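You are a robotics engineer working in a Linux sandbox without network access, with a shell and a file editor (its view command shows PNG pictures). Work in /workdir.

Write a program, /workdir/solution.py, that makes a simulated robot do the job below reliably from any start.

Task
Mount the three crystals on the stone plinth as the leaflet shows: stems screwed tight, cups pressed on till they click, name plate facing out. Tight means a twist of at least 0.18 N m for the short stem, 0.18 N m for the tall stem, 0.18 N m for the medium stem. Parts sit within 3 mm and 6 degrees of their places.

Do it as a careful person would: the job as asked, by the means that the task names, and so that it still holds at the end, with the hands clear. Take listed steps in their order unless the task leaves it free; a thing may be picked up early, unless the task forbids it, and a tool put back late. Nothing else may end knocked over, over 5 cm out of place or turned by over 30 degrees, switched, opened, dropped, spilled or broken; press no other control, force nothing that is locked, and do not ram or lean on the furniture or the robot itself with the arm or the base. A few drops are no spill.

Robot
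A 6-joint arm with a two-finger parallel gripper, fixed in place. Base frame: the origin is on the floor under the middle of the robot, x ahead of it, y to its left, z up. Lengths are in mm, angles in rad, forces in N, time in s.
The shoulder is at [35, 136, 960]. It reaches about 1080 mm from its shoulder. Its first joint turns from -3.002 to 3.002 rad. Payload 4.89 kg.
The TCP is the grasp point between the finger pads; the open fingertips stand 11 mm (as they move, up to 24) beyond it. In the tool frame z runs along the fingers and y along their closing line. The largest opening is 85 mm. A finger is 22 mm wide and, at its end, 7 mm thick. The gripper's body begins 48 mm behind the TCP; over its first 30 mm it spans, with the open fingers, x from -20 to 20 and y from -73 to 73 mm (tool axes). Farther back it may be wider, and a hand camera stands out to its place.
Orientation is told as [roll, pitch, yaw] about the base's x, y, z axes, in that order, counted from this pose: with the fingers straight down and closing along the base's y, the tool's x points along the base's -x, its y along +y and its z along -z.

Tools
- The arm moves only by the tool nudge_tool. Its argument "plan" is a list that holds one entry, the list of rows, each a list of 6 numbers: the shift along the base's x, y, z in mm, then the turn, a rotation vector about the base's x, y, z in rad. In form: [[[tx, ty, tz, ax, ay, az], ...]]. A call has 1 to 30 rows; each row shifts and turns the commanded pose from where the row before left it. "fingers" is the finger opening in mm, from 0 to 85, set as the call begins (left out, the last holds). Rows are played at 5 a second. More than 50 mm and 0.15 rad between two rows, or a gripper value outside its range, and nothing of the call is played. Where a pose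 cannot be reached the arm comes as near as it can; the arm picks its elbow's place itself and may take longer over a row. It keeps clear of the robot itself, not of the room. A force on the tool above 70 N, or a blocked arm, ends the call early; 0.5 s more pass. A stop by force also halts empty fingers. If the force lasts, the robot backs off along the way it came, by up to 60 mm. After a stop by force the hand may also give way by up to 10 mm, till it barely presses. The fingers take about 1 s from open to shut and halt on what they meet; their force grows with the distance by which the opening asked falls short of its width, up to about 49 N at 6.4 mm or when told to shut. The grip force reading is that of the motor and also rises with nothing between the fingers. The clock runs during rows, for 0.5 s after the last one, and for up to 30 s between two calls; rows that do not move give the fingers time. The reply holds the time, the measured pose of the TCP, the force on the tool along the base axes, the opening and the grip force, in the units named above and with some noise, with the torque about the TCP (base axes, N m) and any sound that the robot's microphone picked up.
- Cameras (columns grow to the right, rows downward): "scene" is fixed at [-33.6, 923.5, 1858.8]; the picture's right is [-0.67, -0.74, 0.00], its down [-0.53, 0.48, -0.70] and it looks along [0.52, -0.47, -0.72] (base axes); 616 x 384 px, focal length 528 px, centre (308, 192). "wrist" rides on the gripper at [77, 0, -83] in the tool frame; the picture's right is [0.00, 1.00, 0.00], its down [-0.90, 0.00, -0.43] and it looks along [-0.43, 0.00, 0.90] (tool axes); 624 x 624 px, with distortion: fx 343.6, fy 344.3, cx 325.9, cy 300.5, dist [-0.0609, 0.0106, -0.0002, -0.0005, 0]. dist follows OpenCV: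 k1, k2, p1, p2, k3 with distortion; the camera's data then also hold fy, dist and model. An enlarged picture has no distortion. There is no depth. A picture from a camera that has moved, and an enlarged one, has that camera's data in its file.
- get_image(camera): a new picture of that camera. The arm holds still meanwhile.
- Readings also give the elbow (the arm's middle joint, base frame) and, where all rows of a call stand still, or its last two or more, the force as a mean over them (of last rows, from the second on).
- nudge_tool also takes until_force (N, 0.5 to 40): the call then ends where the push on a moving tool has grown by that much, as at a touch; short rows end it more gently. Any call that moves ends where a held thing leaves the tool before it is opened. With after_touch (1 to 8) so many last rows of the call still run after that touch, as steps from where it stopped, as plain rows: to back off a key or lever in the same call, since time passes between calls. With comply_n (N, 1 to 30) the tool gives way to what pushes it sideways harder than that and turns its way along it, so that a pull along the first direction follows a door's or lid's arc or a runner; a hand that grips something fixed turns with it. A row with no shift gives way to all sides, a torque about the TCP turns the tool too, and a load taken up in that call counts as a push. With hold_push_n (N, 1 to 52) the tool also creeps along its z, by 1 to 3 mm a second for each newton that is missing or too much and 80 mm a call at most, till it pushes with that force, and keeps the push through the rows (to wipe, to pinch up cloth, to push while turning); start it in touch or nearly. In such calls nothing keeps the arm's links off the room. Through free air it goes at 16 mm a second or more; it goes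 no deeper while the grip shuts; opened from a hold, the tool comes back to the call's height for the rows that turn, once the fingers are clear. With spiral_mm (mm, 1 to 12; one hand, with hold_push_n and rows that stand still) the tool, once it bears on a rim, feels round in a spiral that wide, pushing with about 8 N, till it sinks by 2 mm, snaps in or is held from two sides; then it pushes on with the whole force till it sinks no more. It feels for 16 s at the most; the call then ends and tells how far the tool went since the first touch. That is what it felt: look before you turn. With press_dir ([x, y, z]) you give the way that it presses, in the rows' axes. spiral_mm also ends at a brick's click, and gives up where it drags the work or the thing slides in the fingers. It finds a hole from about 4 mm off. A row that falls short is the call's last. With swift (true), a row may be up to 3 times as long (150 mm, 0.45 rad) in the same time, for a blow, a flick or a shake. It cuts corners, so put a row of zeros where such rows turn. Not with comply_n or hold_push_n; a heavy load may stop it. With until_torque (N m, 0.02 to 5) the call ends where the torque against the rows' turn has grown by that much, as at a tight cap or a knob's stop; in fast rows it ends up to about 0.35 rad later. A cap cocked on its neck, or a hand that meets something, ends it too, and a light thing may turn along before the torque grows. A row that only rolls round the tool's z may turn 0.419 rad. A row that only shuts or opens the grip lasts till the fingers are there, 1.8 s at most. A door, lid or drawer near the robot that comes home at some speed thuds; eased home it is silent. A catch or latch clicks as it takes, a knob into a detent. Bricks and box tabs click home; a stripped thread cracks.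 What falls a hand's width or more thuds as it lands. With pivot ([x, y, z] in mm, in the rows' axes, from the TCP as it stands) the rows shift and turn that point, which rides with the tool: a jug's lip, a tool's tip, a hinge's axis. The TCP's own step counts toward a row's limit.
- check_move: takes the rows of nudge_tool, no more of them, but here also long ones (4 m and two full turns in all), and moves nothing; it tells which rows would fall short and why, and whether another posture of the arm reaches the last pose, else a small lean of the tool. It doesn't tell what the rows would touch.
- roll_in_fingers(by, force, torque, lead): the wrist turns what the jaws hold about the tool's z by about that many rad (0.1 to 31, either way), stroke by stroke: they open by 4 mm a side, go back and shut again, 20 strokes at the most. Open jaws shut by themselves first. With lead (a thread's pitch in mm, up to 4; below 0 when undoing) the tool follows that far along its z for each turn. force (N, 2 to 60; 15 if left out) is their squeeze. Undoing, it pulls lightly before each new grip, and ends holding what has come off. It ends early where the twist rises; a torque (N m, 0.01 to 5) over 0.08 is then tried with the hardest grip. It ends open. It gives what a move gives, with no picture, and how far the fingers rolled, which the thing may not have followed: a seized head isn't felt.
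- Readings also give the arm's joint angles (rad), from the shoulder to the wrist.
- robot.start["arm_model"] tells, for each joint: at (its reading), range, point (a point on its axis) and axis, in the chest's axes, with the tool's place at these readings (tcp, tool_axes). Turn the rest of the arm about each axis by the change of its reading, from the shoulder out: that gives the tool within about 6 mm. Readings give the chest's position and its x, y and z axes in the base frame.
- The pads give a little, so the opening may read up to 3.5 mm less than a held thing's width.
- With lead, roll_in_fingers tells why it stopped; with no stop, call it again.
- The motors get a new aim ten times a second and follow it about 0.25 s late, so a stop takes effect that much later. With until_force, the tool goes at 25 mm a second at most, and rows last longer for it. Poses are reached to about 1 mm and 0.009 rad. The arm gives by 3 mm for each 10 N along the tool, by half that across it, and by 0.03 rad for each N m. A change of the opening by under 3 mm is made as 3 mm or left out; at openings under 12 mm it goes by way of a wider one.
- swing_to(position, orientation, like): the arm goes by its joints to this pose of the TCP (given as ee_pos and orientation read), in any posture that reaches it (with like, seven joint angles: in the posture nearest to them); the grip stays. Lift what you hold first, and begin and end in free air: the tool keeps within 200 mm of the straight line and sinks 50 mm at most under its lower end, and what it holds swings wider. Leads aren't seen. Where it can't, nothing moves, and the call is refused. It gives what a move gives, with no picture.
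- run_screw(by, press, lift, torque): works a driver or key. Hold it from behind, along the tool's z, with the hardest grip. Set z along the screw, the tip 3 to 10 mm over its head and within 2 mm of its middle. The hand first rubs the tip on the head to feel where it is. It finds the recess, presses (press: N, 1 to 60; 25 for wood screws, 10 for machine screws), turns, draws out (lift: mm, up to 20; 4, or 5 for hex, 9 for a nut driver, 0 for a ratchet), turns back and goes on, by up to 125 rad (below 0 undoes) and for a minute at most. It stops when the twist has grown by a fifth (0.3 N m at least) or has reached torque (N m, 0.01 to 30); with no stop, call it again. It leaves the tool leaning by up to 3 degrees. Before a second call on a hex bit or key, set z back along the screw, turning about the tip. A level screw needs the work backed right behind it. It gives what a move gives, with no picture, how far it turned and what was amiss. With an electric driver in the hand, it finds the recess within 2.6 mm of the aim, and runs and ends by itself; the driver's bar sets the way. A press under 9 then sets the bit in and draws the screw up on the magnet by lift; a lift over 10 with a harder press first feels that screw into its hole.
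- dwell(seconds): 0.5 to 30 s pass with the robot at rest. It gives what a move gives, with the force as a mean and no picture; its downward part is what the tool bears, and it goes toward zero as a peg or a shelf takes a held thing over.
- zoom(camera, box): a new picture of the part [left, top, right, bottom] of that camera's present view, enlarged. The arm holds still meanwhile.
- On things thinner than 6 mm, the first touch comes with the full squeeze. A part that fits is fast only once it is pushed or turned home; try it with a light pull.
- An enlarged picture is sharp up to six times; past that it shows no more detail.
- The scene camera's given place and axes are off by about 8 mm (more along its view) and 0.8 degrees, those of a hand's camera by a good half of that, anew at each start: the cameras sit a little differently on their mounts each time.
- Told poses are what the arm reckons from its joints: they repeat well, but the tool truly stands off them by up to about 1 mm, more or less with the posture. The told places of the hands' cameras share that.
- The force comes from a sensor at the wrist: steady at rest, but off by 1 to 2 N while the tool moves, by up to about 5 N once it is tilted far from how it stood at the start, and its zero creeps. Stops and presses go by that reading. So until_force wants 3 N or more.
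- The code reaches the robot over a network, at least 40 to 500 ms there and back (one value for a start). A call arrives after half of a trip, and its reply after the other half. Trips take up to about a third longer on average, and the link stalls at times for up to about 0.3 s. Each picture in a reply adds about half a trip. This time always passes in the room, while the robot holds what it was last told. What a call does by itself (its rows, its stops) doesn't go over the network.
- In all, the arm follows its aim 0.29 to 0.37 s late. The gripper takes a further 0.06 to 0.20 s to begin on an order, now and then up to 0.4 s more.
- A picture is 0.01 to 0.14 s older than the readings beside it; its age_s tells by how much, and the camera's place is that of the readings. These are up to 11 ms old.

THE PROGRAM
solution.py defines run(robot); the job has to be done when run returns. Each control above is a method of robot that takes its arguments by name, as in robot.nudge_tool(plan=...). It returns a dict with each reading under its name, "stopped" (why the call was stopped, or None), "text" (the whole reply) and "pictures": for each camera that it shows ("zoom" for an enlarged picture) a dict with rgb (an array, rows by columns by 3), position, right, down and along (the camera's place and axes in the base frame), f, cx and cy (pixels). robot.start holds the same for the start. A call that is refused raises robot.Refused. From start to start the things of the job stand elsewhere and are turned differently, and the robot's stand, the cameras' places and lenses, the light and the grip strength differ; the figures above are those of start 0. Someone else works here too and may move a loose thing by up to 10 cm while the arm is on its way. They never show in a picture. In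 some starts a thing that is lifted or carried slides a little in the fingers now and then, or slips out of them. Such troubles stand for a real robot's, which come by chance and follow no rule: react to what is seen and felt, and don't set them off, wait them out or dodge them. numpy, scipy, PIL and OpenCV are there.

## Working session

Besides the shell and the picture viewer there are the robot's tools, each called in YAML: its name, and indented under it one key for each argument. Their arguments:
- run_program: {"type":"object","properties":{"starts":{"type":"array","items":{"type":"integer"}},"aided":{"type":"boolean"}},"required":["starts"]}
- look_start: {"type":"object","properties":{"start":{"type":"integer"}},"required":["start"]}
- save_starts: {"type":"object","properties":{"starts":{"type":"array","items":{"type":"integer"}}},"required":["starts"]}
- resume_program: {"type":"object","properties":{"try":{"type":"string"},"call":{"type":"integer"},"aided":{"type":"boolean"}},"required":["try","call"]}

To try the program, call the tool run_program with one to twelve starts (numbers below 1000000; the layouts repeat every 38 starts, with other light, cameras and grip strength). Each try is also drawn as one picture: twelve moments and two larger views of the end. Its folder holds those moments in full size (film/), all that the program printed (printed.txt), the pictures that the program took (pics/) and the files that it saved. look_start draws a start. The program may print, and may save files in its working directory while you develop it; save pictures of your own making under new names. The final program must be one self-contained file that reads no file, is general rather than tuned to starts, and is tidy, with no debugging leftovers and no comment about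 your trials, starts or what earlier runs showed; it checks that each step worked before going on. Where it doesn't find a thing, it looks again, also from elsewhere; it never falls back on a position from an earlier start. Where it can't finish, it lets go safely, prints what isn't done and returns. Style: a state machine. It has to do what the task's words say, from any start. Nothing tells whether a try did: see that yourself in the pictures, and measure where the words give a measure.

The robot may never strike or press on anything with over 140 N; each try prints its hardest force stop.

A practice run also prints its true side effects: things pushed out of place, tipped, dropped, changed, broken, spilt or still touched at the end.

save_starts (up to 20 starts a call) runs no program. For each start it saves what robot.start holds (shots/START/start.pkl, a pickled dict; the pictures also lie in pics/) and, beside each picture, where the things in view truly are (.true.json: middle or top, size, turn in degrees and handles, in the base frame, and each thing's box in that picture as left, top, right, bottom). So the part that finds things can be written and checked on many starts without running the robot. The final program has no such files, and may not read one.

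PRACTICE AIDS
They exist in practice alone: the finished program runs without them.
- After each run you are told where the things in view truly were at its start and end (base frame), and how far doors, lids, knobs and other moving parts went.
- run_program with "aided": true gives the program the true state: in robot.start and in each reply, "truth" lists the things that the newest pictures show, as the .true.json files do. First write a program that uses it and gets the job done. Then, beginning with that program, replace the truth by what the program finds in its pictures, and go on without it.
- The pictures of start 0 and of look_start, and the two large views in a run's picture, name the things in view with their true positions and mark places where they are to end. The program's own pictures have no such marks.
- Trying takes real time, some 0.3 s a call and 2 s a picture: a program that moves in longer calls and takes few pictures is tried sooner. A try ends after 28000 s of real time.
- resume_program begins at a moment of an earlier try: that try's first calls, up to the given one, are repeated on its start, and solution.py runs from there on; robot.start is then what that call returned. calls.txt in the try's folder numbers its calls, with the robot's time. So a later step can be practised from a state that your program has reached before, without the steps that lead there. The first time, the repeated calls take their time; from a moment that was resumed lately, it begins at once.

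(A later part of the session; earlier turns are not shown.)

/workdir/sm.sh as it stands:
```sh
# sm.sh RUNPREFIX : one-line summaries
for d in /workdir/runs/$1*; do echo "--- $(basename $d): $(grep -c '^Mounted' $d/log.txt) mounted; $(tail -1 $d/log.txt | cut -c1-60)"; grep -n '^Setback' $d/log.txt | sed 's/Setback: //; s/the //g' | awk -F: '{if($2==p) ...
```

run_program:
  starts: [40,41,42,43,45,46,47,48]
  aided: true

```text
start 40: the program ran to its end; ended at 2185 s after 1049 calls; force stops 0; side effects: none; picture: runs/032_start40/film.png
truly, at the start (base frame, mm): stone plinth middle [719.0, -49.0, 764.0], turned -104.0 degrees; step plate middle [554.0, -17.0, 761.0], turned -78.0 degrees; name plate middle [811.0, -343.0, 765.0], turned -84.0 degrees; rose quartz ball middle [553.0, -275.0, 764.0], turned 80.0 degrees; amethyst point middle [760.0, -232.0, 778.0], turned -55.0 degrees; selenite tower middle [742.0, -400.0, 784.0], turned -161.0 degrees; short stem middle [545.0, 266.0, 753.0], turned 130.0 degrees; claw cup middle [878.0, -154.0, 757.0], turned -30.0 degrees; tall stem middle [659.0, 274.0, 759.0], turned 175.0 degrees; deep cup middle [930.0, 56.0, 756.0], turned -19.0 degrees; medium stem middle [755.0, 188.0, 763.0], turned -117.0 degrees; wide cup middle [848.0, 306.0, 750.0], turned 161.0 degrees; peg board middle [690.0, 185.0, 749.0], turned -90.0 degrees; plate rest middle [554.0, -17.0, 749.0], turned -78.0 degrees; blue plug middle [698.0, 404.0, 746.0], turned -90.0 degrees; blue lead middle [605.0, 440.0, 743.0]
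truly, at the end (base frame, mm): stone plinth middle [718.0, -49.0, 764.0], turned -104.0 degrees; step plate middle [732.0, -52.0, 776.0], turned -104.0 degrees; name plate middle [684.0, -40.0, 789.0], turned -104.0 degrees; rose quartz ball middle [752.0, 25.0, 864.0], turned 111.0 degrees; amethyst point middle [732.0, -52.0, 931.0], turned -45.0 degrees; selenite tower middle [712.0, -130.0, 897.0], turned -142.0 degrees; short stem middle [752.0, 25.0, 806.0], turned 129.0 degrees; claw cup middle [752.0, 25.0, 841.0], turned 1.0 degrees; tall stem middle [732.0, -52.0, 833.0], turned 137.0 degrees; deep cup middle [732.0, -52.0, 895.0], turned 62.0 degrees; medium stem middle [712.0, -130.0, 818.0], turned 78.0 degrees; wide cup middle [712.0, -130.0, 860.0], turned -91.0 degrees; peg board middle [690.0, 185.0, 749.0], turned -90.0 degrees; plate rest middle [554.0, -17.0, 749.0], turned -78.0 degrees; blue plug middle [698.0, 404.0, 746.0], turned -90.0 degrees; blue lead middle [605.0, 440.0, 743.0]

start 41: the program ran to its end; ended at 2210 s after 1131 calls; force stops 0; side effects: cs label was dropped, not set down; cs tower was dropped, not set down; cs ball was dropped, not set down; cs short cup was dropped, not set down; picture: runs/032_start41/film.png
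truly, at the start (base frame, mm): stone plinth middle [729.0, 224.0, 764.0], turned 86.0 degrees; step plate middle [601.0, 236.0, 761.0], turned -86.0 degrees; name plate middle [712.0, -56.0, 765.0], turned -95.0 degrees; rose quartz ball middle [883.0, -110.0, 764.0], turned 45.0 degrees; amethyst point middle [553.0, 12.0, 788.0], turned 13.0 degrees; selenite tower middle [533.0, 83.0, 774.0], turned -85.0 degrees; short stem middle [507.0, 225.0, 753.0], turned -104.0 degrees; claw cup middle [681.0, 549.0, 767.0], turned 82.0 degrees; tall stem middle [792.0, 589.0, 758.0], turned 85.0 degrees; deep cup middle [682.0, 445.0, 766.0], turned -49.0 degrees; medium stem middle [863.0, 463.0, 753.0], turned -39.0 degrees; wide cup middle [540.0, 549.0, 750.0], turned 36.0 degrees; crystal board middle [637.0, -50.0, 749.0], turned -95.0 degrees; plate rest middle [601.0, 236.0, 749.0], turned -86.0 degrees
truly, at the end (base frame, mm): stone plinth middle [729.0, 225.0, 764.0], turned 86.0 degrees; step plate middle [715.0, 225.0, 776.0], turned -94.0 degrees; name plate middle [766.0, 222.0, 789.0], turned 86.0 degrees; rose quartz ball middle [710.0, 146.0, 864.0], turned 71.0 degrees; amethyst point middle [716.0, 226.0, 931.0], turned 26.0 degrees; selenite tower middle [721.0, 306.0, 897.0], turned -85.0 degrees; short stem middle [710.0, 146.0, 806.0], turned 168.0 degrees; claw cup middle [710.0, 146.0, 841.0], turned 71.0 degrees; tall stem middle [715.0, 225.0, 833.0], turned 148.0 degrees; deep cup middle [715.0, 225.0, 895.0], turned -70.0 degrees; medium stem middle [721.0, 305.0, 818.0], turned 95.0 degrees; wide cup middle [721.0, 305.0, 860.0], turned 9.0 degrees; crystal board middle [637.0, -50.0, 749.0], turned -94.0 degrees; plate rest middle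 [601.0, 236.0, 749.0], turned -86.0 degrees

start 42: the program ran to its end; ended at 2091 s after 978 calls; force stops 0; side effects: none; picture: runs/032_start42/film.png
truly, at the start (base frame, mm): stone plinth middle [818.0, -204.0, 764.0], turned -90.0 degrees; step plate middle [674.0, -152.0, 761.0], turned -88.0 degrees; name plate middle [865.0, -425.0, 765.0], turned -90.0 degrees; rose quartz ball middle [632.0, -451.0, 764.0], turned -59.0 degrees; amethyst point middle [921.0, -537.0, 778.0], turned 163.0 degrees; selenite tower middle [967.0, -229.0, 774.0], turned -143.0 degrees; short stem middle [868.0, 212.0, 753.0], turned 29.0 degrees; claw cup middle [647.0, 29.0, 757.0], turned 78.0 degrees; tall stem middle [945.0, -96.0, 753.0], turned -49.0 degrees; deep cup middle [604.0, -148.0, 756.0], turned 119.0 degrees; medium stem middle [821.0, 113.0, 763.0], turned 107.0 degrees; wide cup middle [973.0, 74.0, 750.0], turned -84.0 degrees; peg board middle [790.0, 85.0, 749.0], turned -90.0 degrees; plate rest middle [674.0, -152.0, 749.0], turned -88.0 degrees; blue lead middle [705.0, 340.0, 743.0]
truly, at the end (base frame, mm): stone plinth middle [818.0, -204.0, 764.0], turned -90.0 degrees; step plate middle [832.0, -204.0, 776.0], turned -90.0 degrees; name plate middle [782.0, -204.0, 789.0], turned -90.0 degrees; rose quartz ball middle [832.0, -124.0, 864.0], turned -29.0 degrees; amethyst point middle [832.0, -204.0, 931.0], turned 180.0 degrees; selenite tower middle [832.0, -284.0, 897.0], turned -145.0 degrees; short stem middle [832.0, -124.0, 806.0], turned -39.0 degrees; tall stem middle [832.0, -204.0, 833.0], turned 98.0 degrees; deep cup middle [832.0, -204.0, 895.0], turned 125.0 degrees; medium stem middle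 [832.0, -284.0, 818.0], turned -97.0 degrees; wide cup middle [832.0, -284.0, 860.0], turned -111.0 degrees; peg board middle [790.0, 86.0, 749.0], turned -89.0 degrees; plate rest middle [650.0, -151.0, 749.0], turned -77.0 degrees; blue lead middle [705.0, 340.0, 743.0]

start 43: the program ran to its end; ended at 2005 s after 1029 calls; force stops 0; side effects: none; picture: runs/032_start43/film.png
truly, at the start (base frame, mm): stone plinth middle [723.0, 226.0, 764.0], turned -92.0 degrees; step plate middle [589.0, 223.0, 761.0], turned -84.0 degrees; name plate middle [747.0, -53.0, 765.0], turned -92.0 degrees; rose quartz ball middle [684.0, 51.0, 764.0], turned 90.0 degrees; amethyst point middle [535.0, 21.0, 778.0], turned -122.0 degrees; selenite tower middle [814.0, -34.0, 774.0], turned 86.0 degrees; short stem middle [828.0, 263.0, 753.0], turned -28.0 degrees; claw cup middle [872.0, 470.0, 757.0], turned -160.0 degrees; tall stem middle [639.0, 570.0, 758.0], turned 148.0 degrees; deep cup middle [653.0, 396.0, 756.0], turned -16.0 degrees; medium stem middle [742.0, 499.0, 763.0], turned -166.0 degrees; wide cup middle [881.0, 342.0, 750.0], turned 3.0 degrees; crystal board middle [672.0, -51.0, 749.0], turned -92.0 degrees
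truly, at the end (base frame, mm): stone plinth middle [724.0, 226.0, 764.0], turned -92.0 degrees; step plate middle [738.0, 225.0, 776.0], turned -91.0 degrees; name plate middle [687.0, 226.0, 789.0], turned -92.0 degrees; rose quartz ball middle [740.0, 305.0, 864.0], turned 104.0 degrees; amethyst point middle [738.0, 226.0, 931.0], turned -107.0 degrees; selenite tower middle [735.0, 145.0, 897.0], turned 93.0 degrees; short stem middle [740.0, 305.0, 806.0], turned 116.0 degrees; claw cup middle [740.0, 305.0, 841.0], turned 178.0 degrees; tall stem middle [738.0, 225.0, 833.0], turned -122.0 degrees; deep cup middle [738.0, 225.0, 895.0], turned 99.0 degrees; medium stem middle [735.0, 145.0, 818.0], turned 145.0 degrees; wide cup middle [735.0, 145.0, 860.0], turned 17.0 degrees; plate rest middle [589.0, 223.0, 749.0], turned -84.0 degrees; peg board middle [690.0, 486.0, 749.0], turned -90.0 degrees; crystal board middle [672.0, -51.0, 749.0], turned -92.0 degrees; crystal stand leaflet middle [970.0, -25.0, 873.0], turned -94.0 degrees

start 45: the program ran to its end; ended at 2274 s after 1116 calls; force stops 0; side effects: cs tall cup was dropped, not set down; cs tower was dropped, not set down; cs ball was dropped, not set down; cs medium cup was dropped, not set down; picture: runs/032_start45/film.png
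truly, at the start (base frame, mm): stone plinth middle [786.0, 299.0, 764.0], turned -91.0 degrees; step plate middle [665.0, 280.0, 761.0], turned -87.0 degrees; name plate middle [789.0, 43.0, 765.0], turned -88.0 degrees; rose quartz ball middle [593.0, 119.0, 764.0], turned 35.0 degrees; amethyst point middle [690.0, -73.0, 778.0], turned 78.0 degrees; selenite tower middle [604.0, -79.0, 774.0], turned 55.0 degrees; short stem middle [619.0, 623.0, 753.0], turned -47.0 degrees; claw cup middle [935.0, 469.0, 757.0], turned -98.0 degrees; tall stem middle [647.0, 410.0, 754.0], turned 87.0 degrees; deep cup middle [882.0, 283.0, 756.0], turned 63.0 degrees; medium stem middle [711.0, 522.0, 763.0], turned 169.0 degrees; wide cup middle [577.0, 506.0, 750.0], turned 124.0 degrees
truly, at the end (base frame, mm): stone plinth middle [786.0, 299.0, 764.0], turned -91.0 degrees; step plate middle [800.0, 299.0, 776.0], turned -90.0 degrees; name plate middle [750.0, 299.0, 789.0], turned -91.0 degrees; rose quartz ball middle [801.0, 379.0, 864.0], turned 54.0 degrees; amethyst point middle [800.0, 299.0, 931.0], turned 104.0 degrees; selenite tower middle [799.0, 219.0, 897.0], turned 4.0 degrees; short stem middle [801.0, 379.0, 806.0], turned 89.0 degrees; claw cup middle [801.0, 379.0, 841.0], turned -30.0 degrees; tall stem middle [800.0, 299.0, 833.0], turned 5.0 degrees; deep cup middle [800.0, 299.0, 895.0], turned -6.0 degrees; medium stem middle [799.0, 219.0, 818.0], turned 173.0 degrees; wide cup middle [799.0, 219.0, 860.0], turned 127.0 degrees

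start 46: the program ran to its end; ended at 832 s after 405 calls; force stops 0; side effects: none; picture: runs/032_start46/film.png
truly, at the start (base frame, mm): stone plinth middle [772.0, 79.0, 764.0], turned -95.0 degrees; step plate middle [630.0, 45.0, 761.0], turned -97.0 degrees; name plate middle [785.0, -207.0, 765.0], turned -92.0 degrees; rose quartz ball middle [619.0, -209.0, 774.0], turned -167.0 degrees; amethyst point middle [722.0, -324.0, 751.0], turned -41.0 degrees; selenite tower middle [893.0, -206.0, 774.0], turned 86.0 degrees; short stem middle [553.0, 204.0, 753.0], turned -142.0 degrees; claw cup middle [603.0, 346.0, 757.0], turned 106.0 degrees; tall stem middle [589.0, 240.0, 754.0], turned 37.0 degrees; deep cup middle [755.0, 464.0, 756.0], turned -177.0 degrees; medium stem middle [691.0, 483.0, 753.0], turned -159.0 degrees; wide cup middle [888.0, 37.0, 750.0], turned -155.0 degrees; plate rest middle [630.0, 45.0, 749.0], turned -97.0 degrees; peg board middle [740.0, 335.0, 749.0], turned -90.0 degrees; crystal board middle [710.0, -204.0, 749.0], turned -92.0 degrees
truly, at the end (base frame, mm): stone plinth middle [772.0, 79.0, 764.0], turned -95.0 degrees; step plate middle [698.0, 122.0, 742.0], turned -92.0 degrees; name plate middle [785.0, -207.0, 765.0], turned -92.0 degrees; rose quartz ball middle [619.0, -209.0, 774.0], turned -167.0 degrees; amethyst point middle [722.0, -324.0, 751.0], turned -41.0 degrees; selenite tower middle [893.0, -206.0, 774.0], turned 86.0 degrees; short stem middle [553.0, 204.0, 753.0], turned -142.0 degrees; claw cup middle [603.0, 346.0, 757.0], turned 106.0 degrees; tall stem middle [589.0, 240.0, 754.0], turned 37.0 degrees; deep cup middle [755.0, 464.0, 756.0], turned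 -177.0 degrees; medium stem middle [691.0, 483.0, 753.0], turned -159.0 degrees; wide cup middle [888.0, 37.0, 750.0], turned -155.0 degrees; plate rest middle [630.0, 45.0, 749.0], turned -97.0 degrees; peg board middle [740.0, 335.0, 749.0], turned -90.0 degrees; crystal board middle [710.0, -204.0, 749.0], turned -92.0 degrees

start 47: the program ran to its end; ended at 2670 s after 1333 calls; force stops 0; side effects: cs tall cup on the floor; picture: runs/032_start47/film.png
truly, at the start (base frame, mm): stone plinth middle [828.0, 320.0, 764.0], turned 90.0 degrees; step plate middle [614.0, 229.0, 761.0], turned -68.0 degrees; name plate middle [765.0, 25.0, 765.0], turned -90.0 degrees; rose quartz ball middle [841.0, 93.0, 764.0], turned 14.0 degrees; amethyst point middle [606.0, -82.0, 778.0], turned -155.0 degrees; selenite tower middle [697.0, -118.0, 774.0], turned -55.0 degrees; short stem middle [733.0, 642.0, 762.0], turned 58.0 degrees; claw cup middle [576.0, 403.0, 757.0], turned 45.0 degrees; tall stem middle [685.0, 385.0, 753.0], turned -22.0 degrees; deep cup middle [586.0, 639.0, 756.0], turned -81.0 degrees; medium stem middle [733.0, 313.0, 753.0], turned -138.0 degrees; wide cup middle [539.0, 528.0, 750.0], turned -13.0 degrees; plate rest middle [614.0, 229.0, 749.0], turned -68.0 degrees; crystal board middle [690.0, 25.0, 749.0], turned -90.0 degrees
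truly, at the end (base frame, mm): stone plinth middle [828.0, 320.0, 764.0], turned 90.0 degrees; step plate middle [814.0, 320.0, 776.0], turned -90.0 degrees; name plate middle [765.0, 25.0, 765.0], turned -90.0 degrees; rose quartz ball middle [841.0, 93.0, 764.0], turned 14.0 degrees; amethyst point middle [606.0, -82.0, 778.0], turned -155.0 degrees; selenite tower middle [697.0, -118.0, 774.0], turned -55.0 degrees; short stem middle [814.0, 240.0, 806.0], turned 86.0 degrees; claw cup middle [814.0, 240.0, 841.0], turned 15.0 degrees; tall stem middle [814.0, 320.0, 833.0], turned -167.0 degrees; medium stem middle [814.0, 400.0, 818.0], turned 164.0 degrees; wide cup middle [539.0, 528.0, 750.0], turned -13.0 degrees; plate rest middle [614.0, 229.0, 749.0], turned -68.0 degrees; crystal board middle [690.0, 25.0, 749.0], turned -90.0 degrees

start 48: the program ran to its end; ended at 745 s after 343 calls; force stops 0; side effects: none; picture: runs/032_start48/film.png
truly, at the start (base frame, mm): stone plinth middle [904.0, 251.0, 764.0], turned 95.0 degrees; step plate middle [667.0, 258.0, 761.0], turned -80.0 degrees; name plate middle [814.0, -28.0, 765.0], turned -103.0 degrees; rose quartz ball middle [776.0, 131.0, 764.0], turned 129.0 degrees; amethyst point middle [761.0, 233.0, 778.0], turned 152.0 degrees; selenite tower middle [917.0, 66.0, 774.0], turned -173.0 degrees; short stem middle [594.0, 315.0, 753.0], turned -103.0 degrees; claw cup middle [724.0, 490.0, 767.0], turned -166.0 degrees; tall stem middle [778.0, 414.0, 757.0], turned -34.0 degrees; deep cup middle [641.0, 489.0, 756.0], turned 174.0 degrees; medium stem middle [706.0, 422.0, 753.0], turned -51.0 degrees; wide cup middle [730.0, 563.0, 760.0], turned 162.0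 degrees
truly, at the end (base frame, mm): stone plinth middle [904.0, 251.0, 764.0], turned 95.0 degrees; step plate middle [824.0, 200.0, 742.0], turned -84.0 degrees; name plate middle [814.0, -28.0, 765.0], turned -103.0 degrees; rose quartz ball middle [776.0, 131.0, 764.0], turned 129.0 degrees; amethyst point middle [761.0, 233.0, 778.0], turned 152.0 degrees; selenite tower middle [875.0, -22.0, 774.0], turned 180.0 degrees; short stem middle [594.0, 315.0, 753.0], turned -103.0 degrees; claw cup middle [724.0, 490.0, 767.0], turned -166.0 degrees; tall stem middle [778.0, 414.0, 757.0], turned -34.0 degrees; deep cup middle [641.0, 489.0, 756.0], turned 174.0 degrees; medium stem middle [706.0, 422.0, 754.0], turned -51.0 degrees; wide cup middle [730.0, 563.0, 760.0], turned 162.0 degrees
```

```bash
cd /workdir && ./sm.sh 032 24; grep -c "leant on" runs/032*/log.txt | grep -v ":0"
```

```text
--- 032_start40: 11 mounted; The crystal stand is complete.
88:TEST DROP step plate at [554. -17. 816.].
523:TEST DROP medium stem at [798. 162. 827.].
642:there is no clear way. x5
670:medium stem had to be laid down.
1036:TEST DROP deep cup at [790. -20. 912.].
1227:TEST DROP wide cup at [847. 306. 861.].
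1419:rose quartz ball slid in fingers.
--- 032_start41: 11 mounted; The crystal stand is complete.
481:medium stem slid in fingers.
669:TEST DROP claw cup at [709. 170. 941.].
949:TEST DROP rose quartz ball at [856. -70. 919.].
1079:amethyst point left fingers.
1208:TEST DROP selenite tower at [533.  83. 910.].
1370:TEST DROP name plate at [726.  14. 979.].
1518:name plate left fingers.
1583:there is no way to take name plate.
--- 032_start42: 11 mounted; The crystal stand is complete.
89:TEST DROP step plate at [ 787. -189.  830.].
789:TEST DROP claw cup at [681.   1. 806.].
976:TEST DROP deep cup at [ 602. -149.  840.].
1139:TEST DROP wide cup at [911. -82. 953.].
--- 032_start43: 11 mounted; The crystal stand is complete.
89:TEST DROP step plate at [714. 225. 830.].
531:TEST DROP medium stem at [780. 342. 873.].
691:medium stem slid in fingers.
898:deep cup is no longer where it was.
910:deep cup is not where it was.
992:TEST DROP deep cup at [662. 315. 901.].
1256:TEST DROP rose quartz ball at [741. 306. 902.].
1402:TEST DROP selenite tower at [814. -34. 869.].
--- 032_start45: 11 mounted; The crystal stand is complete.
612:TEST DROP claw cup at [820. 393. 872.].
809:TEST DROP deep cup at [861. 288. 926.].
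1000:TEST DROP wide cup at [664. 391. 954.].
1195:TEST DROP rose quartz ball at [636. 175. 947.].
1277:rose quartz ball slid in fingers.
1385:TEST DROP selenite tower at [746. 140. 912.].
1457:selenite tower had to be pushed clear.
--- 032_start46: 0 mounted; Not done: step plate, short stem, tall stem, medium stem, cl
89:TEST DROP step plate at [719.  64. 830.].
169:step plate had to be pushed clear. x3
228:there is no way to take step plate. x2
382:step plate had to be pushed clear.
398:there is no way to take step plate.
478:step plate had to be pushed clear.
493:there is no way to take step plate.
573:step plate had to be pushed clear.
588:there is no way to take step plate.
657:step plate is not where it was.
--- 032_start47: 5 mounted; Not done: deep cup, wide cup, rose quartz ball, amethyst poi
89:TEST DROP step plate at [636. 238. 806.].
554:medium stem slid in fingers. x2
725:TEST DROP claw cup at [576. 402. 834.].
816:claw cup slid in fingers.
828:claw cup had to be laid down.
951:claw cup slid in fingers.
977:claw cup is not where it was.
1035:claw cup is nowhere to be seen. x3
1284:TEST DROP deep cup at [814. 319. 945.].
1350:deep cup is not where it was. x6
1732:deep cup is nowhere to be seen.
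1791:deep cup is not where it was. x2
1913:deep cup is nowhere to be seen.
1972:deep cup is not where it was. x2
--- 032_start48: 0 mounted; Not done: step plate, short stem, tall stem, medium stem, cl
89:TEST DROP step plate at [840. 252. 860.].
169:step plate had to be pushed clear. x7
312:there is no way to take step plate.
392:step plate had to be pushed clear.
403:step plate is not where it was.
476:there is no way to take step plate. x2
```

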